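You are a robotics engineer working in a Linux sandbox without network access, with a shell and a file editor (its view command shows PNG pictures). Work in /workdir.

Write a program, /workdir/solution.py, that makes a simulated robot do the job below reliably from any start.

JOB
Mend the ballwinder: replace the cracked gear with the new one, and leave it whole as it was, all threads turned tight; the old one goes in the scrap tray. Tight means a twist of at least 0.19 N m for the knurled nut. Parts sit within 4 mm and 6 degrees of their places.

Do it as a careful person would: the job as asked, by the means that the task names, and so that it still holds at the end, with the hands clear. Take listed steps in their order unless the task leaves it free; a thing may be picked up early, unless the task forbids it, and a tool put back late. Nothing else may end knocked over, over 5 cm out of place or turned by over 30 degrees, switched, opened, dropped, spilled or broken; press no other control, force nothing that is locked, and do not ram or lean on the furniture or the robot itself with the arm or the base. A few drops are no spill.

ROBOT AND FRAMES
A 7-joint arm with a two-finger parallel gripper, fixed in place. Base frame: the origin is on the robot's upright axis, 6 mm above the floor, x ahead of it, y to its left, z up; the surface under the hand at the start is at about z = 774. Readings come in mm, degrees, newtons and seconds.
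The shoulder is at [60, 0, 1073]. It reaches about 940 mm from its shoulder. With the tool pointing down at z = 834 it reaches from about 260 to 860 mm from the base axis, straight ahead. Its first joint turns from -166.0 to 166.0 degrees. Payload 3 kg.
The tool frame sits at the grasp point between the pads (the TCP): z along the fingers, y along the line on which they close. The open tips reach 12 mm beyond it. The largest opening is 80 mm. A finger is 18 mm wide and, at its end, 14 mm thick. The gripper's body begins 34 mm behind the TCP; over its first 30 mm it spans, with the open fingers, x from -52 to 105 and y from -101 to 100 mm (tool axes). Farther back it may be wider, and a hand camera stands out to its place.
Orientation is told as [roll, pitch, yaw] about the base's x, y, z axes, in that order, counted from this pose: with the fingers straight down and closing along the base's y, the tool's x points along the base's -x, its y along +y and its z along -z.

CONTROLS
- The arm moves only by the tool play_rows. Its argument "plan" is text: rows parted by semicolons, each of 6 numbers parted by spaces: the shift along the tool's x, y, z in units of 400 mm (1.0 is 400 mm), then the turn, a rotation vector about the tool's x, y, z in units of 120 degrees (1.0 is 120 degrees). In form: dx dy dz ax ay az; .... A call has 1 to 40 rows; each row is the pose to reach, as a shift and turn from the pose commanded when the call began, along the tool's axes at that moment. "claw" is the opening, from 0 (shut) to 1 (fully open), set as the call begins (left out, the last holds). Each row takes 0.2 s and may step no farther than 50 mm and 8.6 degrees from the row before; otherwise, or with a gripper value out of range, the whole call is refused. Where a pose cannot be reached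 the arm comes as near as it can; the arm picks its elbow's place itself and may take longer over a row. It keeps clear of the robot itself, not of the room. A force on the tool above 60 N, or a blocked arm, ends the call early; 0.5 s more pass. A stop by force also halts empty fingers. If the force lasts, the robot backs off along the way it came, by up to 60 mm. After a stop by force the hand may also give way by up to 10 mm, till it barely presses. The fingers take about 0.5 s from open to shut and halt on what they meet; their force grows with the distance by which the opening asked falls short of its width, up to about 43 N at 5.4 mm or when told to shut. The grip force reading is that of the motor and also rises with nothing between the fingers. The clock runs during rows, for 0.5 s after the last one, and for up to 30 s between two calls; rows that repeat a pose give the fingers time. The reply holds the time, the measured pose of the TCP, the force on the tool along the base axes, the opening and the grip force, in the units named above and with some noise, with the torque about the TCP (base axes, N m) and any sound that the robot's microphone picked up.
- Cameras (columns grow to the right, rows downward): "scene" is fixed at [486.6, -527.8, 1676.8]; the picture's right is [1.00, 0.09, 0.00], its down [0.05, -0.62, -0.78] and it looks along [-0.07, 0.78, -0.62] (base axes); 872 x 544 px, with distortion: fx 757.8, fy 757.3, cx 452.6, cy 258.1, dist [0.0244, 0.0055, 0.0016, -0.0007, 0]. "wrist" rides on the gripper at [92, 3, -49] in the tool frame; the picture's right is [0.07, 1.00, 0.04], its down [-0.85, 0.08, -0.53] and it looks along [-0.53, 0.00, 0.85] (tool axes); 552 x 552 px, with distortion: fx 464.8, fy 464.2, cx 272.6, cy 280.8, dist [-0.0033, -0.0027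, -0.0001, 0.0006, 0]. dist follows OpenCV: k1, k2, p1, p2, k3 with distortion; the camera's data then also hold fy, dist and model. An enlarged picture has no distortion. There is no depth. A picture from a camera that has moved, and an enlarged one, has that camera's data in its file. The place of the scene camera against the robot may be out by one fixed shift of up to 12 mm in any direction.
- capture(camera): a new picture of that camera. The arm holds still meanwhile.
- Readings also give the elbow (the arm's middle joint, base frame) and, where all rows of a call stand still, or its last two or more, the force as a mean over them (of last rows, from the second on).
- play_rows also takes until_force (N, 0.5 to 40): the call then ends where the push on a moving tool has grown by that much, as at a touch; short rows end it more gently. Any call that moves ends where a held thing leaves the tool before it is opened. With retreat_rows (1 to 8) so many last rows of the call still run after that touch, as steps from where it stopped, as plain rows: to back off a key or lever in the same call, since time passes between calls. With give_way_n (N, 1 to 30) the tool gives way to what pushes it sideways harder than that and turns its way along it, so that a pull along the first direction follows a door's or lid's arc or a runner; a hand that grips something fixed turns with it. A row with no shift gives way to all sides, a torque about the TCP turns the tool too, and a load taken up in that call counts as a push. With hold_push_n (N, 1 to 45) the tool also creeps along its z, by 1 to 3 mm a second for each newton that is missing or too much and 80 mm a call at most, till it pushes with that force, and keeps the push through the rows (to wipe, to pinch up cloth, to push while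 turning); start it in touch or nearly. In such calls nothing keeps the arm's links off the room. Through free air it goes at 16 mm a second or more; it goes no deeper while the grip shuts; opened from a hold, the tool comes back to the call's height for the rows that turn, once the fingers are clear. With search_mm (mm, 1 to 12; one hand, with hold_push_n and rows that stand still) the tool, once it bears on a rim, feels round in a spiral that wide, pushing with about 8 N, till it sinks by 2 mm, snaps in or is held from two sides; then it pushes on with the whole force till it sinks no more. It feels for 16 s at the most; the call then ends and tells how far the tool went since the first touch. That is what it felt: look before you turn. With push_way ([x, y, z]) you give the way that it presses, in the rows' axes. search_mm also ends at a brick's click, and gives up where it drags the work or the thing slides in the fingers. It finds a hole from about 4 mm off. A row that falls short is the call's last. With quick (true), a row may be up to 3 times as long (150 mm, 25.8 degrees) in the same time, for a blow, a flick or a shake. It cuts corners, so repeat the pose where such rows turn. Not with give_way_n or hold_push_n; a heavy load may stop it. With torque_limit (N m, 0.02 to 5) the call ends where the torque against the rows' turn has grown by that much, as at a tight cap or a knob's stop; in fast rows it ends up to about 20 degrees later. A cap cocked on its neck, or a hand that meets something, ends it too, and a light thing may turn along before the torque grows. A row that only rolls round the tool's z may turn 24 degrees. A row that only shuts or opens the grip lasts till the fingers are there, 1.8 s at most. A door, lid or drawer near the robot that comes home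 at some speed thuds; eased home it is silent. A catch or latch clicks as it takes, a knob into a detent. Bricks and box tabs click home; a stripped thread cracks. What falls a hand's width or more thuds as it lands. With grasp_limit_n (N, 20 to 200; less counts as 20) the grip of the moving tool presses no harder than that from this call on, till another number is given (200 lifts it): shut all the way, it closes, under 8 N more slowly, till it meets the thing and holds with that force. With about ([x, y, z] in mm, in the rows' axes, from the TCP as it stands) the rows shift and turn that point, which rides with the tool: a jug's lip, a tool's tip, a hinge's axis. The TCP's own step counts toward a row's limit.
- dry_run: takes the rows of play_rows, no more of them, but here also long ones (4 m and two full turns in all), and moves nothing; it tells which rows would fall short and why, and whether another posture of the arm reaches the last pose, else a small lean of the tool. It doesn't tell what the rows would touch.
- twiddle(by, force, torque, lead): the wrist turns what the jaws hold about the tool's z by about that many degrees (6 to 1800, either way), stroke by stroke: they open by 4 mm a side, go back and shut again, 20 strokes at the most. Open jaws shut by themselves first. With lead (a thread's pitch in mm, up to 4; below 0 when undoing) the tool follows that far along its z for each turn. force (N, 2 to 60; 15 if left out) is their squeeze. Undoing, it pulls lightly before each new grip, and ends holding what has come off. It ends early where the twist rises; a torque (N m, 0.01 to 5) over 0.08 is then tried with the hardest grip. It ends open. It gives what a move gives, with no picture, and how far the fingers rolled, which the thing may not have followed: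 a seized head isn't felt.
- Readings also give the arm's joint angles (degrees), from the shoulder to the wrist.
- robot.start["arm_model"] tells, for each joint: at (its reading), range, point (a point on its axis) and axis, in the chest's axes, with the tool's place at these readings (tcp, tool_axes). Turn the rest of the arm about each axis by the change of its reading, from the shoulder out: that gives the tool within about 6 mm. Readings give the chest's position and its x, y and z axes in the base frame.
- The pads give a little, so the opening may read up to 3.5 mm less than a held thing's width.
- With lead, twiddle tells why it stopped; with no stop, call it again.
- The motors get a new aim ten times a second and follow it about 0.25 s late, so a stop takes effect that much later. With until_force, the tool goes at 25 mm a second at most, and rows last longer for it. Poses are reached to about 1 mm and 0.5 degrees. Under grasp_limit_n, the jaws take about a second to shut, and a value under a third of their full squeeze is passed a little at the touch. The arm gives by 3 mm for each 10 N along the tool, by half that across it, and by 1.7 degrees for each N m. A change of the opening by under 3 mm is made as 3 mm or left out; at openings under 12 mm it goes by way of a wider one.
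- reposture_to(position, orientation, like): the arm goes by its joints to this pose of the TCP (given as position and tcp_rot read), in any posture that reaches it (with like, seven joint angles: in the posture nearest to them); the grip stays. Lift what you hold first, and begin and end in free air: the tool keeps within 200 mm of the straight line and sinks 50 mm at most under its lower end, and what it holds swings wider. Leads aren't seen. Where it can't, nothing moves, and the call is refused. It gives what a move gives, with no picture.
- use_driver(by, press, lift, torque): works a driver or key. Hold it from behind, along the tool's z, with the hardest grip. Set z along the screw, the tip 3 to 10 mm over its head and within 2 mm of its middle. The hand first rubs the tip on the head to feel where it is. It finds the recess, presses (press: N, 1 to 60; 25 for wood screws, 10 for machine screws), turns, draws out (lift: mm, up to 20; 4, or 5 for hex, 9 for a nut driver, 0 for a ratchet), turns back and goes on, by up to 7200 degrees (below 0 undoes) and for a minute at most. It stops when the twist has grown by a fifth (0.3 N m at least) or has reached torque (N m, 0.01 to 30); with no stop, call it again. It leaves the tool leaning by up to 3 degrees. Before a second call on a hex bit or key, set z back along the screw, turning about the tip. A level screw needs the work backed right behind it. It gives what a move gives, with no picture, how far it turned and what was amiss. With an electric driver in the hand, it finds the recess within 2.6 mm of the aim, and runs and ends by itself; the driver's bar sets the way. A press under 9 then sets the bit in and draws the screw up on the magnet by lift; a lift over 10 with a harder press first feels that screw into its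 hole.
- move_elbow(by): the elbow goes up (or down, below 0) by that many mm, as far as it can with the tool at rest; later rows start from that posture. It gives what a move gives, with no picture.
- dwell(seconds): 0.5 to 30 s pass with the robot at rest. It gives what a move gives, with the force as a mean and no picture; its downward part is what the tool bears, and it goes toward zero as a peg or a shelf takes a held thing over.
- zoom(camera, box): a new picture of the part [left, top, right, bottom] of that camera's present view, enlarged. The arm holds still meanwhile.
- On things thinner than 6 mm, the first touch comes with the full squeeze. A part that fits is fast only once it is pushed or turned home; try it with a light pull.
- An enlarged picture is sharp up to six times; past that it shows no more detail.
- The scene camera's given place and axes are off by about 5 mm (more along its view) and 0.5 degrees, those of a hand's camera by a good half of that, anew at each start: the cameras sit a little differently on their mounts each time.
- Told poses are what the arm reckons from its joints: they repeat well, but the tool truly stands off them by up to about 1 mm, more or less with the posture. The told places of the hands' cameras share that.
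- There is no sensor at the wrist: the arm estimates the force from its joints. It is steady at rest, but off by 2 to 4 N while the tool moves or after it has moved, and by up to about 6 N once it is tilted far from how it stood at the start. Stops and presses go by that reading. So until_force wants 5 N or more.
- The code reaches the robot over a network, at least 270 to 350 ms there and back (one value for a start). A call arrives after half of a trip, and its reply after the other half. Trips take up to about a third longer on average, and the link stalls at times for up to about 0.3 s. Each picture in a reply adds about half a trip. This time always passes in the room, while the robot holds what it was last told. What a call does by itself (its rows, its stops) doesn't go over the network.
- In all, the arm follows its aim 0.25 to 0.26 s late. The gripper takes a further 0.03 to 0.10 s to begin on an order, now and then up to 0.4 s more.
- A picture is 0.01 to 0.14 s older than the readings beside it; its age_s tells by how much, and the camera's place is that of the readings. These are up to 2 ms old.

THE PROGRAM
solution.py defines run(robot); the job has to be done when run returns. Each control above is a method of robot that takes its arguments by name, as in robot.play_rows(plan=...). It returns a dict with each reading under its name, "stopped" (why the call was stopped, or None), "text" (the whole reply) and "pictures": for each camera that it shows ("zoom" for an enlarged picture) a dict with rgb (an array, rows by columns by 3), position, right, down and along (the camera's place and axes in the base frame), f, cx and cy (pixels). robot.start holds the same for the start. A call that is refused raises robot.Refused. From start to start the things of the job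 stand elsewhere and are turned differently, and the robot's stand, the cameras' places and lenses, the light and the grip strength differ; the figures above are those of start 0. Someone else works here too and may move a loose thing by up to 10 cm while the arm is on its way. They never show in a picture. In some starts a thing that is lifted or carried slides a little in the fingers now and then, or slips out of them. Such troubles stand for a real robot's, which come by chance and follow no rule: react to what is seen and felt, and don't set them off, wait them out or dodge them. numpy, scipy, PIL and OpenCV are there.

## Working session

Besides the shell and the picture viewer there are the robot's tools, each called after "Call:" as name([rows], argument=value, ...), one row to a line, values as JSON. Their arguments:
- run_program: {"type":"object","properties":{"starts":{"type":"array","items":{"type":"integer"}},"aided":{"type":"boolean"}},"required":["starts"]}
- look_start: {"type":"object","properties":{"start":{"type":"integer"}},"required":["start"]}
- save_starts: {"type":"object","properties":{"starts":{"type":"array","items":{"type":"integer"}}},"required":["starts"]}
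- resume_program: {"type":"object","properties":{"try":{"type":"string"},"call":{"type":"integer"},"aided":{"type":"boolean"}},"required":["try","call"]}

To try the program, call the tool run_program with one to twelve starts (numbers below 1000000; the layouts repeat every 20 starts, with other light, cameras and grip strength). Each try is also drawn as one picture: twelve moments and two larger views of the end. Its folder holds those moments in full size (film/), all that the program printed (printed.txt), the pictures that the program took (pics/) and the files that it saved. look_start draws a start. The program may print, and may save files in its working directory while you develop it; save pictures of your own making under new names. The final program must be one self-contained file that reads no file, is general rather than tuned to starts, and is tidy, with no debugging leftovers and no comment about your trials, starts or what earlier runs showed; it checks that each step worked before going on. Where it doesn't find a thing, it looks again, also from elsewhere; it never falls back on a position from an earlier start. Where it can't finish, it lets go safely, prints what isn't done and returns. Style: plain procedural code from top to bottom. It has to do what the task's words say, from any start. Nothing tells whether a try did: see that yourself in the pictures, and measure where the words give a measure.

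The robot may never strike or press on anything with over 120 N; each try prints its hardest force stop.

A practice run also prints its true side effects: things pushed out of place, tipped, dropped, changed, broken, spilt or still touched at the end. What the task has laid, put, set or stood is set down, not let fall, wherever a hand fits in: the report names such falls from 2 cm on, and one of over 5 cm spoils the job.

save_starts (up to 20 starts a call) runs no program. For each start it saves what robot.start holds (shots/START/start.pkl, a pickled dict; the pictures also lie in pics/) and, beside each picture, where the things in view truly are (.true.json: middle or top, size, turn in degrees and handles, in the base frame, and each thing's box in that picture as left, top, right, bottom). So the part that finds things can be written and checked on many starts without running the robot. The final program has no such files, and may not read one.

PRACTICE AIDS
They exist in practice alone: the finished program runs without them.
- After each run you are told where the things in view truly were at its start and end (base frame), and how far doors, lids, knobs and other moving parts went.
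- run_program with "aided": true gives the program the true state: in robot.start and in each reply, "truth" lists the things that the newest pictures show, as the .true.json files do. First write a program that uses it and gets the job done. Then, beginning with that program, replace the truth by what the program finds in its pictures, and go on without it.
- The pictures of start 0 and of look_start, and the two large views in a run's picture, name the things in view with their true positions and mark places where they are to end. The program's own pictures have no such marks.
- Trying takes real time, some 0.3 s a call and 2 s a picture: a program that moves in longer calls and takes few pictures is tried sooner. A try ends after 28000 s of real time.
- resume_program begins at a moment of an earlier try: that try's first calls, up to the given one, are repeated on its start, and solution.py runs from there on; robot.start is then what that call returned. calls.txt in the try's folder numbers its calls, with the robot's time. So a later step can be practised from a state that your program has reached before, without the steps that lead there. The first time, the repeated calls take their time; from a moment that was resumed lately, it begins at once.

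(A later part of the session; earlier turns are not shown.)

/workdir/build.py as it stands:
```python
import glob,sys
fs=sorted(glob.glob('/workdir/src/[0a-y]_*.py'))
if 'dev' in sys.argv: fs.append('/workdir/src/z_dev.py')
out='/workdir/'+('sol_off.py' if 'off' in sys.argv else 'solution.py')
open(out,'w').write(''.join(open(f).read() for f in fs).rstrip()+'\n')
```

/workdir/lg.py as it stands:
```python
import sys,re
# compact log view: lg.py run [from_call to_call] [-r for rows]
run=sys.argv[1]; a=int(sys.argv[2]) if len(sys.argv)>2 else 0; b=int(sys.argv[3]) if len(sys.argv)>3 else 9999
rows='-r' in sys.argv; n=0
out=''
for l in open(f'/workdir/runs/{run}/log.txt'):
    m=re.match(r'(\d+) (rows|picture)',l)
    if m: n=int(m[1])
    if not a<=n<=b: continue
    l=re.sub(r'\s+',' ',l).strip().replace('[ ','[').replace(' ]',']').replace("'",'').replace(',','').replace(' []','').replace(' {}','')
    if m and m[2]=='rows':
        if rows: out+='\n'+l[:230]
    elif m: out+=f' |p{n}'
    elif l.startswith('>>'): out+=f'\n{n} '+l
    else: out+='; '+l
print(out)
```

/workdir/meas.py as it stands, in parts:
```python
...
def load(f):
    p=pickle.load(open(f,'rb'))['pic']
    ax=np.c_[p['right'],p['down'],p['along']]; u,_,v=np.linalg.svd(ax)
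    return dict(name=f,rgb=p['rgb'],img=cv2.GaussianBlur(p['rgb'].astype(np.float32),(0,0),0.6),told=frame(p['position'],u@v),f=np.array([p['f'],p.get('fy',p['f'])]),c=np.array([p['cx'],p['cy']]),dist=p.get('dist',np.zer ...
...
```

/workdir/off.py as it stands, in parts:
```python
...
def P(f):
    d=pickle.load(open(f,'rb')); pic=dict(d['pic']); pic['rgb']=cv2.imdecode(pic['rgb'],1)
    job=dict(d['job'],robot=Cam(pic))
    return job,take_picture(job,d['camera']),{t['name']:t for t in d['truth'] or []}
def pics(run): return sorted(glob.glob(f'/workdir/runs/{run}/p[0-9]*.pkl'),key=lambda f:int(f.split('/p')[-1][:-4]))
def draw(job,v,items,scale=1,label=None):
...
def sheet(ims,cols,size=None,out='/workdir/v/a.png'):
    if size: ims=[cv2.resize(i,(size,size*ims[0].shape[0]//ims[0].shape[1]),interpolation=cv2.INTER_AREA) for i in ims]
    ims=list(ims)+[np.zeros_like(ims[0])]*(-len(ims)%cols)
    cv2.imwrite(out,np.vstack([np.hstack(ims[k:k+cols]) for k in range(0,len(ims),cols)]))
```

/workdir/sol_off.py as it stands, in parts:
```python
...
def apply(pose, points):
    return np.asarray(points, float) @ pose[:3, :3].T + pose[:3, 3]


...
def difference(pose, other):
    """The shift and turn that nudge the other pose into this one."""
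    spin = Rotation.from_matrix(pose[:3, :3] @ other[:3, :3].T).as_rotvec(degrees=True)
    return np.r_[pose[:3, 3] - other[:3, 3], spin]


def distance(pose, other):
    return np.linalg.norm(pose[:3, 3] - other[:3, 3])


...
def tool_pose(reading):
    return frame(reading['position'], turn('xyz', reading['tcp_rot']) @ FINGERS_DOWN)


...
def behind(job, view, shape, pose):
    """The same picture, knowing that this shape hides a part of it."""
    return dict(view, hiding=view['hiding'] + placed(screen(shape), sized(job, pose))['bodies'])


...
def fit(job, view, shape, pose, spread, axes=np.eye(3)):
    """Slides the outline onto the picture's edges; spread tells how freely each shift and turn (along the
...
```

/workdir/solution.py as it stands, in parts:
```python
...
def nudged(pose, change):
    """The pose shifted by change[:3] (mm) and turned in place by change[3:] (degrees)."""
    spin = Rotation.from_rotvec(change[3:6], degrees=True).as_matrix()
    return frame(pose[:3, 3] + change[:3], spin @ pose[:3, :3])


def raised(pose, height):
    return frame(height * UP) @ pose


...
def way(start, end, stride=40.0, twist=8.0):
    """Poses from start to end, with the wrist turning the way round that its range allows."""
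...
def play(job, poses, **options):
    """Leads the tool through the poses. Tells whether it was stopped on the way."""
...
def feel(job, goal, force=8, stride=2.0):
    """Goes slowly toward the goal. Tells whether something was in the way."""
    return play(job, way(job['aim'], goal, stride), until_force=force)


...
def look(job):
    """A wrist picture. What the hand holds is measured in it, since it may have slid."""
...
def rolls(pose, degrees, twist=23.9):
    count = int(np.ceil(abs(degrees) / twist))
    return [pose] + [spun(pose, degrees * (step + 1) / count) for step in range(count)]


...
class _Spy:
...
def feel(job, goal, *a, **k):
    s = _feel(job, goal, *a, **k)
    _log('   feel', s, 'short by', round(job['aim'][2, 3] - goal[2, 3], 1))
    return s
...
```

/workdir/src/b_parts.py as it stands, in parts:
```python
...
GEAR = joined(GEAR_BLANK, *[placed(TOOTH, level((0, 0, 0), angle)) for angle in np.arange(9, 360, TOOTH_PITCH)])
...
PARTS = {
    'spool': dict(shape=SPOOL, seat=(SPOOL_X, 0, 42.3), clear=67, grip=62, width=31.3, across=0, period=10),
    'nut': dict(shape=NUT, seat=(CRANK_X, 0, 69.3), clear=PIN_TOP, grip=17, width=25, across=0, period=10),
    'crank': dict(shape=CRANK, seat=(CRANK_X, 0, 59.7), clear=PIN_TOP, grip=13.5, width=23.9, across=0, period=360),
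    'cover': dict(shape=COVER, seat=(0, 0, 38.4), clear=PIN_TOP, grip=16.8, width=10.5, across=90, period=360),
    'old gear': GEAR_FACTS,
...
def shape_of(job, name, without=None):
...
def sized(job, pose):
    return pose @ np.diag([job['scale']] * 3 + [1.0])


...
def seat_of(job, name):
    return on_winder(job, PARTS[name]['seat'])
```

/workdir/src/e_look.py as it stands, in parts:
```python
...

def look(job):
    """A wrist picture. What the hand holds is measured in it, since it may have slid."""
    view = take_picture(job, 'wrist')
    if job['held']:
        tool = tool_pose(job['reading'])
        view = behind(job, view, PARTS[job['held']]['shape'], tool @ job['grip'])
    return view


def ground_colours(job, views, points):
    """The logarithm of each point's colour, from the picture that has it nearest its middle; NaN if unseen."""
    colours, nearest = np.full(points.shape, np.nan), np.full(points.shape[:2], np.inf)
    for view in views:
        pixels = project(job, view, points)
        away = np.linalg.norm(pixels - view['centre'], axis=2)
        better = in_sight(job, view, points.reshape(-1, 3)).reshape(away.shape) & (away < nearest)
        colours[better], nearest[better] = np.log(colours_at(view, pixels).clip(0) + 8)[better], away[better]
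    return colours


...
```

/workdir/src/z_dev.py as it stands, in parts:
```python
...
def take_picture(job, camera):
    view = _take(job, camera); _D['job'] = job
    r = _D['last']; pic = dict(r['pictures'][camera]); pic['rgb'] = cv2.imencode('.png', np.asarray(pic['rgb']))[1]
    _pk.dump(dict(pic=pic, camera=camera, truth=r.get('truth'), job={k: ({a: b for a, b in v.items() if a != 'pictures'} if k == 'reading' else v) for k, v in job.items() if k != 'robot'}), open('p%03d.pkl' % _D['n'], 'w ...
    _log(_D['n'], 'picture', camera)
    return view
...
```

View /workdir/v/a.png

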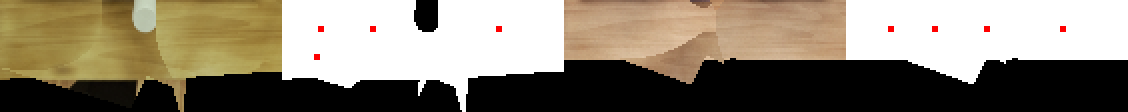

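```bash
cd /workdir && cat > sh.py <<'EOF'
# sh.py cols size run:n,n,n ...   (o = overlay known things)
from off import *
ims=[]
for a in sys.argv[3:]:
    if a=='o': continue
    r,ns=a.split(':'); r=glob.glob(f'/workdir/runs/{r}')[0]
    for n in ns.split(','):
        job,v,T=P(f'{r}/p{int(n):03d}.pkl'); it=[]
        if 'o' in sys.argv:
            it=[(shape_of(job,'winder'),job['where']['winder'])]
            if job['held']: it.append((PARTS[job['held']]['shape'],tool_pose(job['reading'])@job['grip']))
        ims.append(draw(job,v,it,label=r[-8:]+' '+n))
sheet(ims,int(sys.argv[1]),int(sys.argv[2]))
EOF
python3 sh.py 4 440 015_start5:148,161,168,173 015_start3:179,186,188 015_start2:131; cat > tr.py <<'EOF'
# tr.py run from to name... : truth at pictures
from off import *
for f in pics(sys.argv[1]):
    n=int(f.split('/p')[-1][:-4])
    if int(sys.argv[2])<=n<=int(sys.argv[3]):
        T=pickle.load(open(f,'rb'))['truth']
        print(n,*[f"{k}{[int(x) for x in t['centre']]} y{t['yaw']:.0f} t{t['tilt']} f{t['foot_top_z'][0]:.0f};" for k in sys.argv[4:] for t in T if k in t['name'] and 'centre' in t])
EOF
python3 tr.py 015_start5 148 178 cover spool "new gear" small\ gear large base
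```

```text
148 cover[441, 190, 779] y-46 t0 f772; spool[573, 52, 810] y-57 t0 f772; spool[949, 211, 796] y-72 t0 f772; new gear[549, 346, 820] y-160 t0 f810; small gear[580, 324, 835] y-35 t0 f810; large[503, 378, 836] y-35 t0 f810; base[551, 344, 835] y-35 t0 f795;
150 cover[441, 190, 779] y-46 t0 f772; spool[573, 52, 810] y-57 t0 f772; new gear[549, 346, 820] y-160 t0 f810; large[503, 378, 836] y-35 t0 f810; base[551, 344, 835] y-35 t0 f795;
155 cover[542, 351, 899] y-35 t0 f891; spool[573, 52, 810] y-57 t0 f772; new gear[549, 346, 820] y-160 t0 f810; small gear[580, 324, 835] y-35 t0 f810; large[503, 378, 836] y-35 t0 f810; base[551, 344, 835] y-35 t0 f795;
161 cover[542, 350, 840] y-35 t0 f833; spool[573, 52, 810] y-57 t0 f772; new gear[549, 346, 820] y-160 t0 f810; small gear[580, 324, 835] y-35 t0 f810; large[503, 378, 836] y-35 t0 f810; base[551, 344, 835] y-35 t0 f795;
163 cover[542, 350, 840] y-35 t0 f833; spool[573, 52, 810] y-57 t0 f772; spool[949, 211, 796] y-72 t0 f772; spool[982, 159, 796] y-56 t0 f772; new gear[549, 346, 820] y-160 t0 f810; large[503, 378, 836] y-35 t0 f810; base[551, 344, 835] y-35 t0 f795;
168 cover[542, 350, 840] y-35 t0 f833; spool[580, 324, 929] y-35 t0 f891; spool[949, 211, 796] y-72 t0 f772; new gear[549, 346, 820] y-160 t0 f810; small gear[580, 324, 835] y-35 t0 f810; large[503, 378, 836] y-35 t0 f810; base[551, 344, 835] y-35 t0 f795;
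170 cover[542, 350, 840] y-35 t0 f833; spool[580, 323, 894] y-35 t0 f855; spool[949, 211, 796] y-72 t0 f772; new gear[549, 346, 820] y-160 t0 f810; large[503, 378, 836] y-35 t0 f810; base[551, 344, 835] y-35 t0 f795;
173 cover[540, 351, 855] y-35 t10 f833; spool[580, 323, 929] y-34 t0 f891; spool[949, 211, 796] y-72 t0 f772; new gear[549, 346, 820] y-160 t0 f810; small gear[580, 324, 871] y-35 t1 f845; large[503, 378, 836] y-35 t0 f810; base[551, 344, 835] y-35 t0 f795;
175 cover[540, 350, 852] y-36 t8 f833; spool[473, 309, 992] y-44 t0 f953; new gear[549, 346, 820] y-157 t0 f810; small gear[576, 323, 868] y-31 t8 f841; large[503, 378, 836] y-37 t0 f810; base[551, 344, 835] y-35 t0 f795;
177 cover[540, 350, 852] y-36 t8 f833; spool[604, 300, 992] y66 t0 f953; new gear[549, 346, 820] y-157 t0 f810; small gear[576, 323, 868] y-31 t8 f841; large[503, 378, 836] y-37 t0 f810; base[551, 344, 835] y-35 t0 f795;
```

View /workdir/v/a.png

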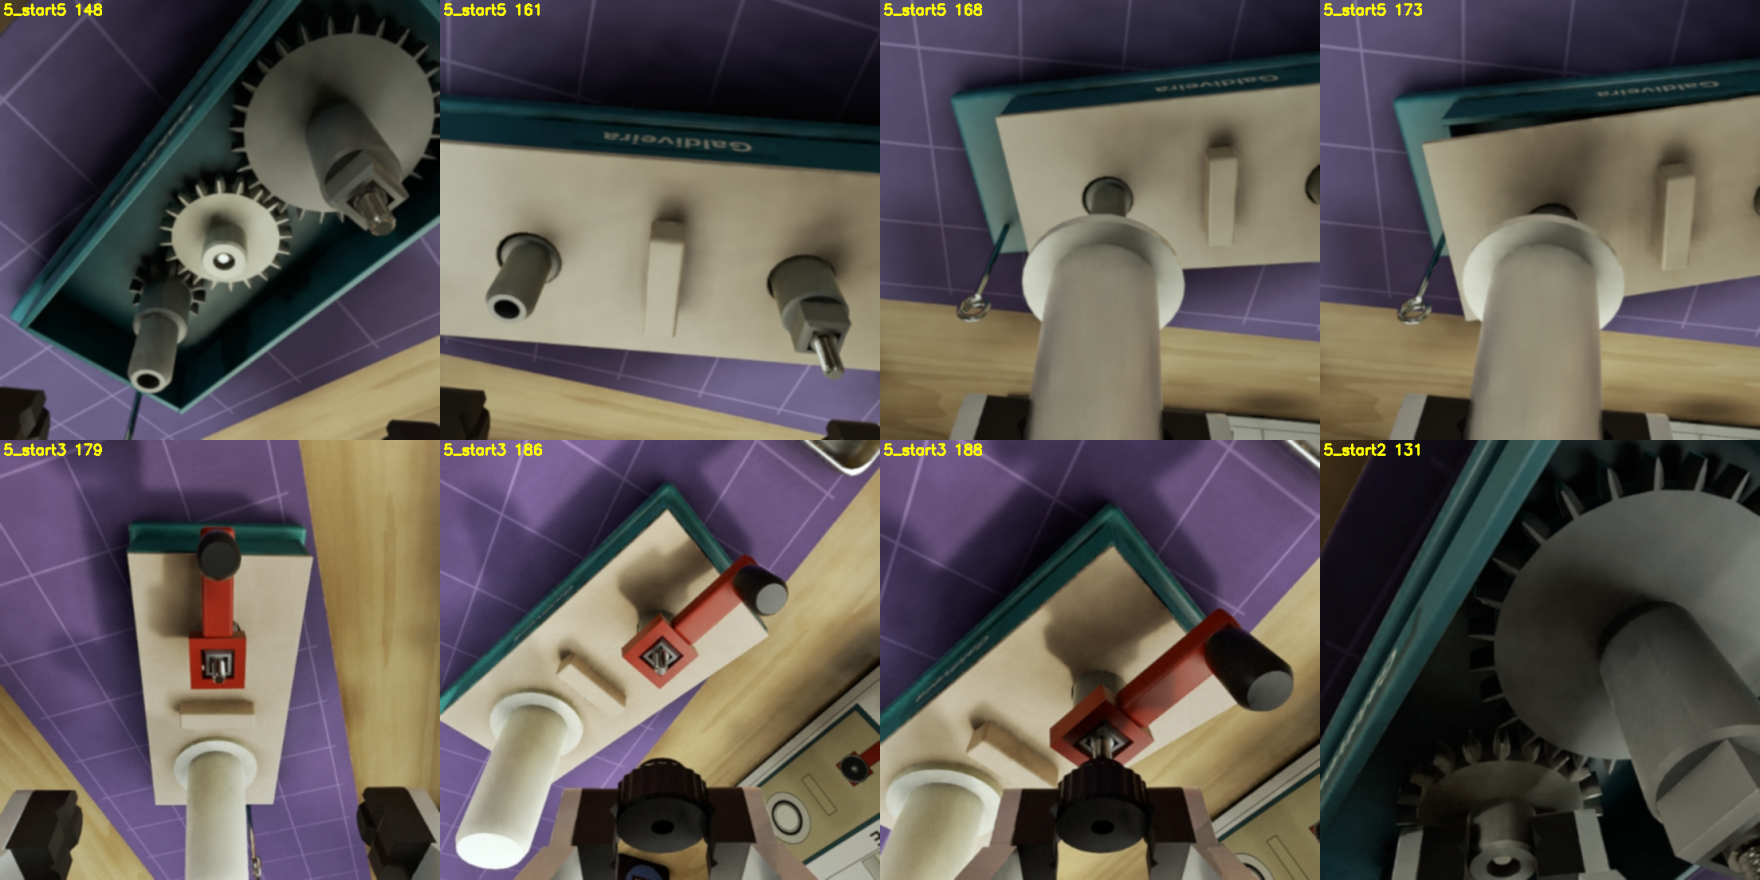

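```bash
cd /workdir && cat > exp.py <<'EOF'
# exp.py pkl < body : builds a dev solution that starts from a saved job
import sys,os,pickle,base64,textwrap
os.system('python3 /workdir/build.py dev')
job=pickle.load(open(sys.argv[1],'rb'))['job']
body=sys.stdin.read()
open('/workdir/solution.py','a').write(f'''
import base64
def tell(job, tag, *names):
    r = job['reading']
    print(tag, r['position'], r['tcp_rot'], 'F', r['wrist_force'], 'Tz', r['ft_torque'][2], 'w', r['gripper_width'], (r['stopped'] or '')[:150],
          *[f"{{k}}{{[int(x) for x in t['centre']]}} y{{t['yaw']:.0f}} t{{t['tilt']}} f{{t['foot_top_z'][0]:.0f}};" for k in names for t in r['truth'] if k in t['name'] and 'centre' in t])
def run(robot):
    job = _pk.loads(base64.b64decode({base64.b64encode(pickle.dumps(job))!r}))
    job.update(robot=_Spy(robot), reading=robot.start, aim=tool_pose(robot.start))
'''+textwrap.indent(body,'    '))
EOF
python3 exp.py runs/015_start5/p170.pkl <<'EOF'
look(job); N=('winding','small gear','base')
top=job['aim']
for k in range(3):
    play(job,[raised(top,-1.5*(k+1))]*3); tell(job,'push',*N)
a=job['aim']
play(job,rolls(a,10,3)); tell(job,'twist',*N)
play(job,rolls(job['aim'],-20,3)); tell(job,'twist',*N)
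feel(job,raised(job['aim'],-25)); tell(job,'feel',*N)
for dx,dy,yaw in ((0,0,0),(0.7,0,0),(-0.7,0,0),(0,0.7,0),(0,-0.7,0),(1.5,0,0),(0,-1.5,0),(-1.5,0,15),(0,1.5,15),(0,-0.7,15),(0,-2.5,15)):
    feel(job,raised(job['aim'],top[2,3]+10-job['aim'][2,3]),stride=3)
    play(job,way(job['aim'],nudged(top,np.array([dx,dy,8,0,0,yaw]))))
    feel(job,raised(job['aim'],-33)); tell(job,str((dx,dy,yaw)),'winding','small gear')
EOF
```

```text
(no output)
```

Call:
resume_program(try="015_start5", call=169, aided=true)

```text
start 5: the program ran to its end; ended at 474 s after 40 calls; force stops 0; side effects: ww spool is still touched; picture: runs/016_start5/film.png
truly, at the start (base frame, mm): ballwinder base middle [552.0, 344.0, 835.0], turned -35.0 degrees; large gear middle [504.0, 378.0, 836.0], turned -35.0 degrees; new gear middle [648.0, 149.0, 805.0], turned -153.0 degrees; gear cover middle [542.0, 351.0, 840.0], turned -35.0 degrees; winding spool middle [581.0, 324.0, 875.0], turned -35.0 degrees; crank middle [485.0, 391.0, 871.0], turned 145.0 degrees; knurled nut middle [504.0, 378.0, 871.0], turned -35.0 degrees; scrap top [447.0, 515.0, 799.0], turned 12.0 degrees; purple project board middle [581.0, 325.0, 783.0], turned -46.0 degrees
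truly, at the end (base frame, mm): ballwinder base middle [551.0, 344.0, 835.0], turned -35.0 degrees; large gear middle [503.0, 378.0, 836.0], turned -35.0 degrees; gear cover middle [541.0, 350.0, 840.0], turned -35.0 degrees; winding spool middle [580.0, 321.0, 894.0], turned -20.0 degrees; crank middle [335.0, 298.0, 789.0], turned 135.0 degrees; knurled nut middle [274.0, 362.0, 780.0], turned -31.0 degrees; cracked gear middle [447.0, 516.0, 809.0], turned -24.0 degrees; scrap top [448.0, 516.0, 799.0], turned 12.0 degrees; purple project board middle [581.0, 325.0, 783.0], turned -46.0 degrees; scrap tray middle [448.0, 516.0, 805.0], turned 12.0 degrees; tape measure middle [884.0, 315.0, 804.0], turned -101.0 degrees; ballwinder leaflet middle [709.0, 652.0, 904.0], turned -45.0 degrees; starch bottle trigger middle [898.0, 477.0, 952.0], turned to -0.0 degrees (shut 0.0, open 20.0); starch bottle middle [926.0, 463.0, 884.0], turned -27.0 degrees
truly, parts that move: starch bottle trigger turns from 0 (shut) to 20 (open) degrees: -0 at the start, -0 to -0 on the way, -0 at the end; iron heat dial turns from 0 (shut) to 270 (open) degrees: 0 at the start, 0 to 0 on the way, 0 at the end; bobbin winder start key slides from 0 (shut) to 2 (open) mm: -0 at the start, -0 to -0 on the way, -0 at the end
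81, 323, 875] y-35 t0 f836;
(-0.7, 0, 0) [579.7, 323.8, 898.1] [-0.1, -0.2, 45.2] F [-2.9, -0.3, 0.4] Tz 0.01 w 30.1 stopped in row 17: the force on the tool changed by as much as was asked; the commanded pose now lies on the row's line, as far along as the tool got winding[579, 323, 875] y-35 t0 f836;
(0, 0.7, 0) [580.4, 324.2, 898.0] [-0.1, -0.2, 45.1] F [-0.4, -0.5, 1.4] Tz 0.1 w 30.1 stopped in row 17: the force on the tool changed by as much as was asked; the commanded pose now lies on the row's line, as far along as the tool got winding[580, 324, 875] y-35 t0 f836;
(0, -0.7, 0) [581.1, 322.8, 918.6] [-0.1, -0.2, 45.1] F [-1.5, -0.9, 0.1] Tz 0.07 w 30.1 stopped in row 7: the force on the tool changed by as much as was asked; the commanded pose now lies on the row's line, as far along as the tool got winding[581, 322, 895] y-35 t0 f857;
(1.5, 0, 0) [581.3, 323.9, 917.4] [-0.1, -0.2, 45.1] F [-0.2, 0.5, 0.8] Tz 0.11 w 30.1 stopped in row 8: the force on the tool changed by as much as was asked; the commanded pose now lies on the row's line, as far along as the tool got winding[581, 323, 895] y-35 t0 f856;
(0, -1.5, 0) [581.2, 323.1, 917.7] [-0.1, -0.2, 45.1] F [-1.5, 0.4, 0.8] Tz 0.13 w 30.1 stopped in row 7: the force on the tool changed by as much as was asked; the commanded pose now lies on the row's line, as far along as the tool got winding[581, 323, 895] y-35 t0 f856;
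(-1.5, 0, 15) [579.9, 323.5, 924.2] [-0.5, -0.6, 59.9] F [-1.5, 1.4, 0.6] Tz -0.18 w 30.1 stopped in row 4: the force on the tool changed by as much as was asked; the commanded pose now lies on the row's line, as far along as the tool got winding[580, 323, 901] y-20 t1 f862;
(0, 1.5, 15) [580.1, 324.8, 924.6] [-0.2, -0.1, 60.3] F [-0.2, -0.3, 1.1] Tz -0.06 w 30.1 stopped in row 4: the force on the tool changed by as much as was asked; the commanded pose now lies on the row's line, as far along as the tool got winding[580, 324, 901] y-19 t0 f863;
(0, -0.7, 15) [581.0, 323.7, 924.2] [0.4, 0.1, 60.3] F [-1.5, 0.4, 1.1] Tz -0.01 w 30.1 stopped in row 4: the force on the tool changed by as much as was asked; the commanded pose now lies on the row's line, as far along as the tool got winding[581, 323, 901] y-19 t0 f862;
(0, -2.5, 15) [580.2, 321.9, 916.9] [0.2, -0.5, 59.8] F [-0.7, 2.3, 2.2] Tz 0.06 w 30.1 stopped in row 7: the force on the tool changed by as much as was asked; the commanded pose now lies on the row's line, as far along as the tool got winding[580, 321, 894] y-20 t1 f855;
```

```bash
cd /workdir && sed 's/the force on the tool changed.*tool got//' runs/016_start5/printed.txt | head -9 | cut -c1-250; python3 lg.py 016_start5 22 40 -r | cut -c1-150;  python3 - <<'EOF'
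import cv2,glob
fs=sorted(glob.glob('/workdir/runs/016_start5/film/*')); print(fs[:3],fs[-3:])
i=cv2.imread('/workdir/runs/016_start5/film.png'); cv2.imwrite('/workdir/v/a.png',i[600:])
EOF
```

```text
push [580.6, 323.8, 916.8] [-0.1, -0.3, 45.1] F [0.1, -0.5, 2.5] Tz 0.04 w 30.1  winding[580, 323, 894] y-35 t0 f855; base[551, 344, 835] y-35 t0 f795;
push [580.8, 324.1, 916.6] [0.0, -0.3, 45.1] F [-0.5, -0.7, 6.3] Tz 0.02 w 30.1  winding[580, 324, 893] y-35 t0 f855; base[551, 344, 835] y-35 t0 f795;
push [580.9, 324.2, 916.4] [0.0, -0.3, 45.1] F [-1.0, -1.5, 8.3] Tz 0.05 w 30.1  winding[580, 324, 893] y-35 t0 f855; base[551, 344, 835] y-35 t0 f795;
twist [580.7, 323.7, 912.1] [-0.1, 0.1, 55.0] F [-0.1, 0.7, -0.7] Tz -0.05 w 30.1  winding[580, 323, 889] y-25 t0 f850; base[551, 344, 835] y-35 t0 f795;
twist [580.7, 323.8, 912.1] [-0.1, 0.1, 35.5] F [-1.3, 0.0, -1.4] Tz 0.15 w 30.1  winding[580, 323, 889] y-44 t0 f850; base[551, 344, 835] y-35 t0 f795;
feel [581.0, 323.6, 898.1] [-0.1, 0.1, 35.6] F [0.1, 0.1, 0.7] Tz -0.03 w 30.1 stopped in row 11:  winding[580, 323, 875] y-44 t0 f836; base[551, 344, 835] y-35 t0 f795;
(0, 0, 0) [580.4, 324.3, 898.1] [-0.1, -0.4, 44.6] F [-0.4, -0.3, 0.6] Tz -0.01 w 30.1 stopped in row 17:  winding[580, 324, 875] y-35 t0 f836;
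(0.7, 0, 0) [581.5, 324.0, 897.9] [-0.1, -0.2, 45.2] F [-0.8, 0.6, 0.7] Tz 0.14 w 30.1 stopped in row 17:  winding[581, 323, 875] y-35 t0 f836;
(-0.7, 0, 0) [579.7, 323.8, 898.1] [-0.1, -0.2, 45.2] F [-2.9, -0.3, 0.4] Tz 0.01 w 30.1 stopped in row 17:  winding[579, 323, 875] y-35 t0 f836;

22 rows 17 {until_force: 8.0} t 447.1 [581.1 322.8 918.6] [-0.1 -0.2 45.1] F [-1.5 -0.9 0.1] Tz 0.07 w 30.1 ["stopped in row 7: the force on the tool 
23 rows 3 {until_force: 8.0} t 448.6 [581.0 322.4 927.2] [-0.1 -0.2 45.1] F [0.8 1.0 -0.7] Tz -0.16 w 30.1; feel False short by 0.0
24 rows 1 t 449.7 [581.4 324.0 925.4] [-0.1 -0.2 45.1] F [-1.5 -0.4 -0.3] Tz 0.04 w 30.1
25 rows 17 {until_force: 8.0} t 452.1 [581.3 323.9 917.4] [-0.1 -0.2 45.1] F [-0.2 0.5 0.8] Tz 0.11 w 30.1 ["stopped in row 8: the force on the tool c
26 rows 4 {until_force: 8.0} t 453.8 [581.7 323.8 927.4] [-0.1 -0.2 45.1] F [0.4 -1.1 -1.1] Tz -0.13 w 30.1; feel False short by 0.0
27 rows 1 t 454.9 [581.3 322.7 925.2] [-0.1 -0.2 45.1] F [-1.2 1.1 -2.0] Tz 0.04 w 30.1
28 rows 17 {until_force: 8.0} t 457.1 [581.2 323.1 917.7] [-0.1 -0.2 45.1] F [-1.5 0.4 0.8] Tz 0.13 w 30.1 ["stopped in row 7: the force on the tool c
29 rows 4 {until_force: 8.0} t 458.8 [581.4 322.3 926.6] [-0.1 -0.2 45.1] F [0.5 -0.4 -1.0] Tz -0.26 w 30.1; feel False short by 0.0
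30 rows 2 t 460.0 [579.5 323.0 925.4] [-0.4 -0.5 60.0] F [0.1 0.4 -1.7] Tz -0.15 w 30.1
31 rows 17 {until_force: 8.0} t 461.7 [579.9 323.5 924.2] [-0.5 -0.6 59.9] F [-1.5 1.4 0.6] Tz -0.18 w 30.1 ["stopped in row 4: the force on the tool 
32 rows 1 {until_force: 8.0} t 462.8 [578.6 323.5 926.2] [-0.1 0.0 59.9] F [-0.1 1.2 -0.5] Tz -0.28 w 30.1; feel False short by 0.0
33 rows 1 t 463.9 [579.9 325.0 925.1] [0.3 0.2 60.3] F [-0.3 -0.8 0.8] Tz 0.01 w 30.1
34 rows 17 {until_force: 8.0} t 465.5 [580.1 324.8 924.6] [-0.2 -0.1 60.3] F [-0.2 -0.3 1.1] Tz -0.06 w 30.1 ["stopped in row 4: the force on the tool
35 rows 1 {until_force: 8.0} t 466.6 [579.8 324.9 925.8] [0.3 0.2 60.3] F [-0.7 1.2 -1.3] Tz -0.12 w 30.1; feel False short by 0.0
36 rows 1 t 467.6 [580.8 323.6 924.5] [0.4 0.1 60.3] F [-0.3 0.1 1.3] Tz -0.02 w 30.1
37 rows 17 {until_force: 8.0} t 469.3 [581.0 323.7 924.2] [0.4 0.1 60.3] F [-1.5 0.4 1.1] Tz -0.01 w 30.1 ["stopped in row 4: the force on the tool ch
38 rows 1 {until_force: 8.0} t 470.4 [580.4 323.5 926.4] [0.4 0.1 60.3] F [-1.2 0.7 -1.9] Tz -0.05 w 30.1; feel False short by 0.0
39 rows 1 t 471.5 [579.7 322.2 925.2] [0.1 -0.6 59.8] F [0.0 4.5 -1.8] Tz -0.03 w 30.1
40 rows 17 {until_force: 8.0} t 473.8 [580.2 321.9 916.9] [0.2 -0.5 59.8] F [-0.7 2.3 2.2] Tz 0.06 w 30.1 ["stopped in row 7: the force on the tool ch
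['/workdir/runs/016_start5/film/00_0s.png', '/workdir/runs/016_start5/film/01_36s.png', '/workdir/runs/016_start5/film/02_65s.png'] ['/workdir/runs/016_start5/film/09_331s.png', '/workdir/runs/016_start5/film/10_391s.png', '/workdir/runs/016_start5/film/11_474s.png']
```

View /workdir/v/a.png

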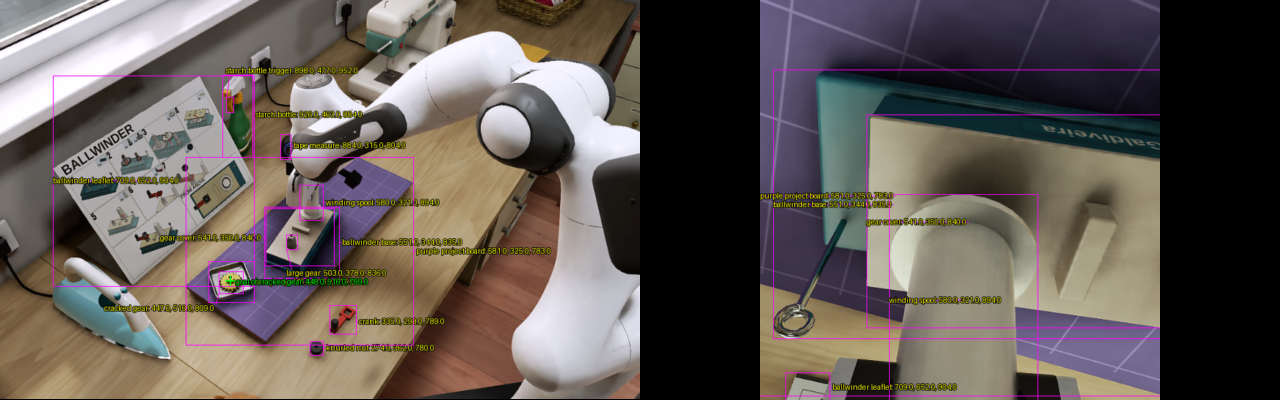

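```bash
cd /workdir && python3 - <<'EOF'
p='src/e_look.py'; s=open(p).read()
a=s.index('def look(job)'); b=s.index('def ground_colours')
s=s[:a]+'''def look(job):
    """A wrist picture. What the hand holds is measured in it, since it may have slid in the fingers."""
    view, name = take_picture(job, 'wrist'), job['held']
    if not name:
        return view
    tool = tool_pose(job['reading'])
    held, shape = tool @ job['grip'], GEAR if 'gear' in name else PARTS[name]['shape']
    spread = (0.05, 0.2, 1, 0.1, 1 if name == 'crank' else 0.1, 1 if 'gear' in name else 0.2)
    fits = [fit(job, view, shape, raised(held, -slide), spread, tool[:3, :3]) for slide in np.arange(-3, 14, 1.5)]
    pose, quality = max(fits, key=lambda item: item[1] - 0.01 * distance(item[0], held))
    if quality > 0.35 and distance(pose, held) > 1:
        held = pose if name == 'crank' else raised(held, pose[2, 3] - held[2, 3])
        job['grip'] = np.linalg.inv(tool) @ held
    return behind(job, view, shape, held)


'''+s[b:]
open(p,'w').write(s)
EOF
cat > t5.py <<'EOF'
from off import *
NAMES = {'spool': 'winding spool', 'nut': 'knurled nut', 'crank': 'crank', 'cover': 'gear cover', 'old gear': 'cracked gear', 'new gear': 'new gear'}
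for r in sys.argv[1:]:
    out=[]
    for f in pics(r):
        job,v,T=P(f)
        n=job['held']
        if not n or NAMES[n] not in T: continue
        tool=tool_pose(job['reading']); sh=GEAR if 'gear' in n else PARTS[n]['shape']
        held=tool@job['grip']; vs=sh['start']
        spread = (0.05, 0.2, 1, 0.1, 1 if n == 'crank' else 0.1, 1 if 'gear' in n else 0.2)
        fits = [fit(job, v, sh, raised(held, -slide), spread, tool[:3, :3]) for slide in np.arange(-3, 14, 1.5)]
        p,q = max(fits, key=lambda item: item[1] - 0.01 * distance(item[0], held))
        q2=max([b for a,b in fits if distance(a,p)>1.3])
        true=T[NAMES[n]]['centre'][2]-apply(sized(job,held),(vs.min(0)+vs.max(0))/2)[2]
        out.append(f"{f[-7:-4]} {n} q{q:.2f}/{q2:.2f} {p[2,3]-held[2,3]:.1f}({true:.1f})")
    print(r,'; '.join(out))
EOF
python3 t5.py 015_start2 015_start3 015_start4 015_start5 014_start0
python3 exp.py runs/015_start3/p188.pkl <<'EOF'
look(job); N=('nut','base','crank'); print(difference(tool_pose(job['reading'])@job['grip'],seat_of(job,'nut')).round(1))
top=job['aim']; tell(job,'start',*N)
a=raised(top,-2)
play(job,[a]+rolls(a,-20,4)); tell(job,'twist',*N)
feel(job,raised(job['aim'],-10)); tell(job,'feel',*N)
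for dx,dy in ((0,0),(1,0),(-1,0),(0,1),(0,-1),(2.5,0),(0,-2.5),(-2.5,0)):
    feel(job,raised(job['aim'],top[2,3]+5-job['aim'][2,3]),stride=1,force=5); tell(job,' up','nut')
    if job['reading']['stopped']:
        play(job,rolls(raised(job['aim'],1),15,8)); feel(job,raised(job['aim'],top[2,3]+5-job['aim'][2,3]),stride=1,force=5); tell(job,' up2','nut')
        if job['reading']['stopped']: break
    play(job,way(job['aim'],nudged(top,np.array([dx,dy,5,0,0,-10]))))
    feel(job,raised(job['aim'],-16)); tell(job,str((dx,dy)),'nut')
    if job['aim'][2,3]>top[2,3]-2.5:
        play(job,[job['aim']]*3,hold_push_n=8,search_mm=4); tell(job,'  search','nut','base'); print(job['reading']['text'].split('\n')[0][:300], [l for l in job['reading']['text'].split('\n') if 'search' in l or 'felt' in l])
EOF
```

```text
015_start2 028 spool q0.87/0.49 0.1(-0.5); 077 nut q0.55/0.19 -1.2(-0.8); 091 crank q0.48/0.21 1.1(0.7); 104 cover q0.69/0.45 1.8(1.3); 117 old gear q0.63/0.18 0.3(-0.3); 129 new gear q0.30/0.22 -1.7(-2.6); 131 new gear q0.27/0.20 -2.0(-2.4); 134 new gear q0.33/0.20 -2.3(-3.3); 136 new gear q0.33/0.20 -1.9(-2.5); 139 new gear q0.38/0.16 -2.1(-2.8); 141 new gear q0.35/0.20 -2.2(-2.5); 143 new gear q0.31/0.23 -1.9(-3.2); 145 new gear q0.34/0.23 -2.6(-2.9)
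015_start3 028 spool q0.74/0.48 -0.3(-1.4); 081 nut q0.66/0.26 -1.2(-2.1); 095 crank q0.62/0.27 0.3(-1.4); 108 cover q0.82/0.40 -0.1(-1.2); 121 old gear q0.57/0.26 0.1(-0.1); 133 new gear q0.74/0.32 -0.9(-2.0); 146 cover q0.77/0.39 -0.8(-1.7); 159 spool q0.70/0.47 -2.1(-2.1); 172 crank q0.59/0.29 -1.1(-2.1); 186 nut q0.71/0.27 -3.8(-4.9); 188 nut q0.65/0.23 -3.9(-5.0); 191 nut q0.71/0.24 -3.8(-5.5); 193 nut q0.66/0.22 -3.9(-5.1); 196 nut q0.68/0.25 -4.2(-5.5); 198 nut q0.65/0.23 -4.0(-5.1); 200 nut q0.68/0.27 -3.3(-5.3); 202 nut q0.73/0.22 -3.9(-4.9)
015_start4 028 spool q0.87/0.57 -1.2(-1.6); 080 nut q0.55/0.25 -1.3(-1.8); 094 crank q0.48/0.26 -0.4(-0.8); 107 cover q0.65/0.39 -1.3(-0.3); 120 old gear q0.63/0.28 -0.5(-1.1); 132 new gear q0.65/0.27 -0.5(-1.2); 145 cover q0.79/0.40 0.6(0.7); 158 spool q0.84/0.55 0.1(-1.3); 171 crank q0.47/0.38 -2.1(-3.0); 185 nut q0.63/0.34 -2.8(-3.0)
015_start5 028 spool q0.85/0.51 0.6(1.2); 080 nut q0.64/0.38 -1.2(-1.5); 094 crank q0.53/0.23 0.1(-0.6); 107 cover q0.49/0.41 0.4(0.4); 120 old gear q0.43/0.13 1.8(1.3); 142 new gear q0.56/0.22 -1.1(-0.3); 155 cover q0.46/0.33 -0.8(0.7); 168 spool q0.80/0.46 -1.3(-1.2); 170 spool q0.79/0.53 -1.3(-0.4); 173 spool q0.76/0.49 -1.4(-1.1); 175 spool q0.66/0.50 -2.3(-0.4); 177 spool q0.87/0.52 0.0(0.0); 180 spool q0.69/0.45 -2.4(-0.3); 182 spool q0.74/0.49 -1.1(-0.1); 184 spool q0.51/0.46 -1.8(-0.5); 187 spool q0.62/0.50 -2.4(-1.0); 189 spool q0.57/0.36 -2.2(-0.7); 191 spool q0.80/0.45 -0.9(-0.4); 192 spool q0.80/0.47 -1.0(-0.4); 194 spool q0.68/0.49 -1.2(0.0); 196 spool q0.83/0.49 -1.3(-1.5)
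014_start0 029 spool q0.74/0.56 2.4(-0.2); 087 nut q0.57/0.25 -0.9(-0.8); 101 crank q0.62/0.23 -0.4(-0.9); 114 cover q0.57/0.36 1.2(0.7); 127 old gear q0.58/0.19 0.1(0.5); 139 new gear q0.52/0.21 -0.5(-1.2); 152 cover q0.46/0.40 0.0(1.0); 165 spool q0.86/0.54 -1.1(-0.4)
```

Call:
resume_program(try="015_start3", call=187, aided=true)

```text
start 3: the program ran to its end; ended at 561 s after 47 calls; force stops 0; side effects: ww nut is still touched; picture: runs/017_start3/film.png
truly, at the start (base frame, mm): ballwinder base middle [215.0, 607.0, 834.0], turned -16.0 degrees; large gear middle [159.0, 622.0, 835.0], turned -16.0 degrees; new gear middle [440.0, 521.0, 804.0], turned 150.0 degrees; gear cover middle [204.0, 610.0, 839.0], turned -16.0 degrees; winding spool middle [250.0, 597.0, 874.0], turned -16.0 degrees; crank middle [137.0, 628.0, 869.0], turned 165.0 degrees; knurled nut middle [159.0, 622.0, 870.0], turned -16.0 degrees; scrap top [17.0, 624.0, 798.0], turned 3.0 degrees; purple project board middle [258.0, 580.0, 782.0], turned 3.0 degrees; scrap tray middle [17.0, 624.0, 803.0], turned 3.0 degrees; starch bottle trigger middle [394.0, 892.0, 951.0], turned to -0.0 degrees (shut 0.0, open 20.0)
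truly, at the end (base frame, mm): ballwinder base middle [215.0, 617.0, 834.0], turned -3.0 degrees; large gear middle [156.0, 620.0, 835.0], turned -2.0 degrees; gear cover middle [204.0, 618.0, 839.0], turned -3.0 degrees; winding spool middle [252.0, 616.0, 874.0], turned -3.0 degrees; crank middle [132.0, 621.0, 868.0], turned 178.0 degrees; knurled nut middle [156.0, 620.0, 875.0], turned -2.0 degrees; cracked gear middle [16.0, 623.0, 808.0], turned 3.0 degrees; scrap top [17.0, 624.0, 798.0], turned 3.0 degrees; purple project board middle [258.0, 580.0, 782.0], turned 3.0 degrees; scrap tray middle [17.0, 624.0, 803.0], turned 3.0 degrees; ballwinder leaflet middle [130.0, 893.0, 903.0], turned 0.0 degrees; iron heat dial middle [-162.0, 756.0, 850.0], turned to 0.0 degrees (shut 0.0, open 270.0); iron middle [-162.0, 741.0, 846.0], turned 90.0 degrees; starch bottle trigger middle [394.0, 892.0, 951.0], turned to -0.0 degrees (shut 0.0, open 20.0); starch bottle middle [415.0, 914.0, 883.0], turned 46.0 degrees
truly, parts that move: starch bottle trigger turns from 0 (shut) to 20 (open) degrees: -0 at the start, -0 to -0 on the way, -0 at the end; iron heat dial turns from 0 (shut) to 270 (open) degrees: 0 at the start, 0 to 0 on the way, 0 at the end
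time: 519.0 []
 up [155.5, 621.4, 889.2] [0.2, -0.1, 22.5] F [-0.9, -0.1, 1.7] Tz -0.16 w 23.8 stopped in row 4: the force on the tool changed by as much as was asked; the commanded pose now lies on the row's line, as far along as the tool got nut[157, 622, 876] y-1 t0 f867;
 up2 [156.1, 622.0, 900.2] [0.1, -0.1, 37.4] F [-1.3, -0.8, -0.1] Tz -0.04 w 23.8  nut[157, 622, 887] y14 t0 f878;
(2.5, 0) [162.9, 623.4, 895.3] [0.1, -0.1, 22.6] F [0.0, -0.3, 3.0] Tz 0.03 w 23.8 stopped in row 6: the force on the tool changed by as much as was asked; the commanded pose now lies on the row's line, as far along as the tool got nut[164, 624, 882] y-1 t0 f873;
  search [165.8, 624.0, 889.7] [0.4, 0.2, 22.6] F [0.2, -0.3, 2.9] Tz -0.05 w 23.8 stopped in row 3: it sank and bears again, or is held from two sides; the commanded pose is now the measured one nut[167, 624, 876] y-1 t0 f867; base[216, 618, 834] y-3 t0 f794;
time: 533.2 []
 up [165.9, 624.0, 900.2] [0.4, 0.2, 22.6] F [-0.2, -0.3, 0.2] Tz -0.02 w 23.8  nut[167, 624, 887] y-1 t0 f878;
(0, -2.5) [160.2, 621.0, 895.4] [0.2, -0.2, 22.6] F [0.2, -0.3, 2.3] Tz 0.05 w 23.8 stopped in row 6: the force on the tool changed by as much as was asked; the commanded pose now lies on the row's line, as far along as the tool got nut[161, 621, 882] y-1 t0 f873;
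  search [155.6, 620.5, 888.9] [0.2, -0.2, 22.6] F [-0.3, -0.4, 1.4] Tz 0.07 w 23.8 stopped in row 3: it sank and bears again, or is held from two sides; the commanded pose is now the measured one nut[157, 621, 875] y-1 t0 f867; base[216, 617, 834] y-3 t0 f794;
time: 545.8 []
 up [155.6, 620.6, 889.1] [0.2, -0.2, 22.6] F [-0.6, -0.2, 0.9] Tz 0.11 w 23.8 stopped in row 4: the force on the tool changed by as much as was asked; the commanded pose now lies on the row's line, as far along as the tool got nut[157, 621, 876] y-1 t0 f867;
 up2 [155.6, 620.7, 899.9] [0.1, -0.2, 37.7] F [0.3, -1.5, 1.2] Tz -0.06 w 23.8  nut[156, 621, 886] y14 t0 f878;
(-2.5, 0) [157.8, 623.4, 895.1] [0.2, -0.2, 22.7] F [0.8, -1.6, 2.6] Tz 0.04 w 23.8 stopped in row 6: the force on the tool changed by as much as was asked; the commanded pose now lies on the row's line, as far along as the tool got nut[159, 623, 882] y-1 t0 f873;
  search [155.1, 620.0, 888.9] [0.2, 0.0, 22.2] F [-0.1, -1.4, 1.7] Tz -0.04 w 23.8 stopped in row 3: it sank and bears again, or is held from two sides; the commanded pose is now the measured one nut[156, 620, 875] y-2 t0 f867; base[215, 617, 834] y-3 t0 f794;
time: 561.2 []
```

```bash
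cd /workdir && sed 's/the force on the tool changed.*tool got//; s/; the commanded pose is now the measured one//; s/stopped in //' runs/017_start3/printed.txt | grep -v ^time | head -22 | cut -c1-230; grep -h "search_mm" runs/017_start3/log.txt | head -2 | cut -c1-600
```

```text
[ 0.5  0.4 11.7  0.1 -0.1 48. ]
start [160.0, 622.7, 895.5] [0.1, -0.1, 32.4] F [0.1, -1.6, 2.0] Tz 0.0 w 23.5 row 16:  nut[161, 623, 882] y10 t0 f873; base[216, 606, 834] y-16 t0 f794; crank[136, 628, 868] y165 t8 f845;
twist [159.5, 622.7, 895.5] [0.1, 0.0, 12.5] F [0.1, -0.4, 4.5] Tz -0.08 w 23.5  nut[161, 623, 882] y-10 t0 f873; base[216, 606, 834] y-16 t0 f794; crank[136, 628, 868] y165 t8 f845;
feel [159.4, 622.5, 895.6] [0.0, 0.0, 12.5] F [-0.6, -1.0, 1.5] Tz -0.04 w 23.5 row 4:  nut[161, 622, 882] y-10 t0 f873; base[216, 606, 834] y-16 t0 f794; crank[136, 628, 868] y165 t8 f845;
 up [159.9, 622.0, 899.6] [0.0, 0.0, 12.5] F [-0.6, -0.6, -0.5] Tz -0.12 w 23.5  nut[161, 622, 886] y-10 t0 f878;
(0, 0) [160.4, 623.2, 895.3] [0.0, 0.0, 22.1] F [-0.7, -0.7, 1.8] Tz -0.11 w 23.5 row 6:  nut[161, 623, 882] y-1 t0 f873;
  search [156.9, 621.7, 888.9] [-0.1, -0.1, 22.1] F [0.6, 0.3, 1.9] Tz -0.05 w 23.5 row 3: it sank and bears again, or is held from two sides nut[158, 622, 875] y-1 t0 f867; base[215, 606, 834] y-15 t0 f794;
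 up [156.9, 621.7, 889.2] [-0.2, -0.1, 22.1] F [0.5, -0.9, 1.4] Tz -0.04 w 23.5 row 4:  nut[158, 622, 876] y-1 t0 f867;
 up2 [156.9, 621.3, 900.3] [-0.2, -0.1, 36.9] F [0.3, -0.3, -0.8] Tz -0.03 w 23.5  nut[158, 622, 887] y14 t0 f878;
(1, 0) [161.0, 623.5, 895.5] [0.2, -0.1, 22.2] F [-0.7, -0.4, 2.8] Tz 0.01 w 23.5 row 6:  nut[162, 624, 882] y0 t0 f873;
  search [156.9, 621.8, 889.0] [-0.1, 0.0, 22.3] F [-0.6, -0.1, 2.1] Tz 0.1 w 23.5 row 3: it sank and bears again, or is held from two sides nut[158, 622, 875] y0 t0 f867; base[215, 606, 834] y-15 t0 f794;
 up [156.9, 621.9, 889.3] [-0.1, 0.0, 22.3] F [-1.2, -0.5, 1.4] Tz 0.08 w 23.5 row 4:  nut[158, 622, 876] y0 t0 f867;
 up2 [156.9, 622.2, 900.2] [-0.1, 0.0, 37.4] F [0.2, -1.0, 0.5] Tz 0.0 w 23.5  nut[158, 622, 886] y15 t0 f878;
(-1, 0) [159.4, 623.5, 895.3] [-0.1, 0.1, 22.6] F [1.2, -1.0, 2.7] Tz 0.05 w 23.5 row 6:  nut[160, 624, 882] y0 t0 f873;
  search [156.4, 621.2, 889.0] [-0.1, 0.0, 22.2] F [0.8, -0.4, 3.0] Tz 0.11 w 23.5 row 3: it sank and bears again, or is held from two sides nut[158, 621, 875] y0 t0 f867; base[215, 606, 834] y-15 t0 f794;
 up [156.3, 621.2, 889.2] [-0.1, -0.1, 22.1] F [0.2, -0.7, 1.8] Tz 0.09 w 23.5 row 4:  nut[158, 621, 876] y0 t0 f867;
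 up2 [156.7, 621.1, 900.4] [-0.1, -0.1, 37.2] F [-1.1, -1.1, -0.5] Tz -0.1 w 23.5  nut[158, 621, 887] y15 t0 f878;
(0, 1) [160.0, 624.8, 895.4] [-0.1, -0.1, 22.5] F [-1.0, -1.2, 2.0] Tz 0.1 w 23.5 row 6:  nut[161, 625, 882] y0 t0 f873;
  search [156.3, 621.2, 888.9] [-0.1, 0.0, 22.6] F [0.5, -1.1, 3.3] Tz -0.03 w 23.5 row 3: it sank and bears again, or is held from two sides nut[157, 621, 875] y0 t0 f867; base[214, 606, 834] y-15 t0 f794;
 up [156.3, 621.2, 888.9] [-0.1, 0.0, 22.6] F [0.4, -1.6, 2.2] Tz -0.03 w 23.5 row 4:  nut[157, 621, 875] y0 t0 f867;
 up2 [156.6, 621.4, 900.4] [-0.1, 0.1, 37.5] F [-0.5, -0.3, 0.4] Tz -0.14 w 23.8  nut[157, 622, 887] y14 t0 f878;
(0, -1) [160.3, 622.5, 895.2] [0.0, -0.3, 22.5] F [-0.8, -0.7, 1.6] Tz -0.13 w 23.8 row 6:  nut[161, 623, 882] y-1 t0 f873;
7 rows 3 {'hold_push_n': 8.0, 'search_mm': 4.0} t 453.9 [156.9, 621.7, 888.9] [-0.1, -0.1, 22.1] F [0.6, 0.3, 1.9] Tz -0.05 w 23.5 ['mean force: [0.38, -1.17, 8.5]', 'the tool went since the first touch: [-3.2, -0.9, -6.4]', 'stopped in row 3: it sank and bears again, or is held from two sides; the commanded pose is now the measured one']
13 rows 3 {'hold_push_n': 8.0, 'search_mm': 4.0} t 469.4 [156.9, 621.8, 889.0] [-0.1, 0.0, 22.3] F [-0.6, -0.1, 2.1] Tz 0.1 w 23.5 ['mean force: [-1.28, -0.21, 9.19]', 'the tool went since the first touch: [-4.1, -1.6, -6.4]', 'stopped in row 3: it sank and bears again, or is held from two sides; the commanded pose is now the measured one']
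```

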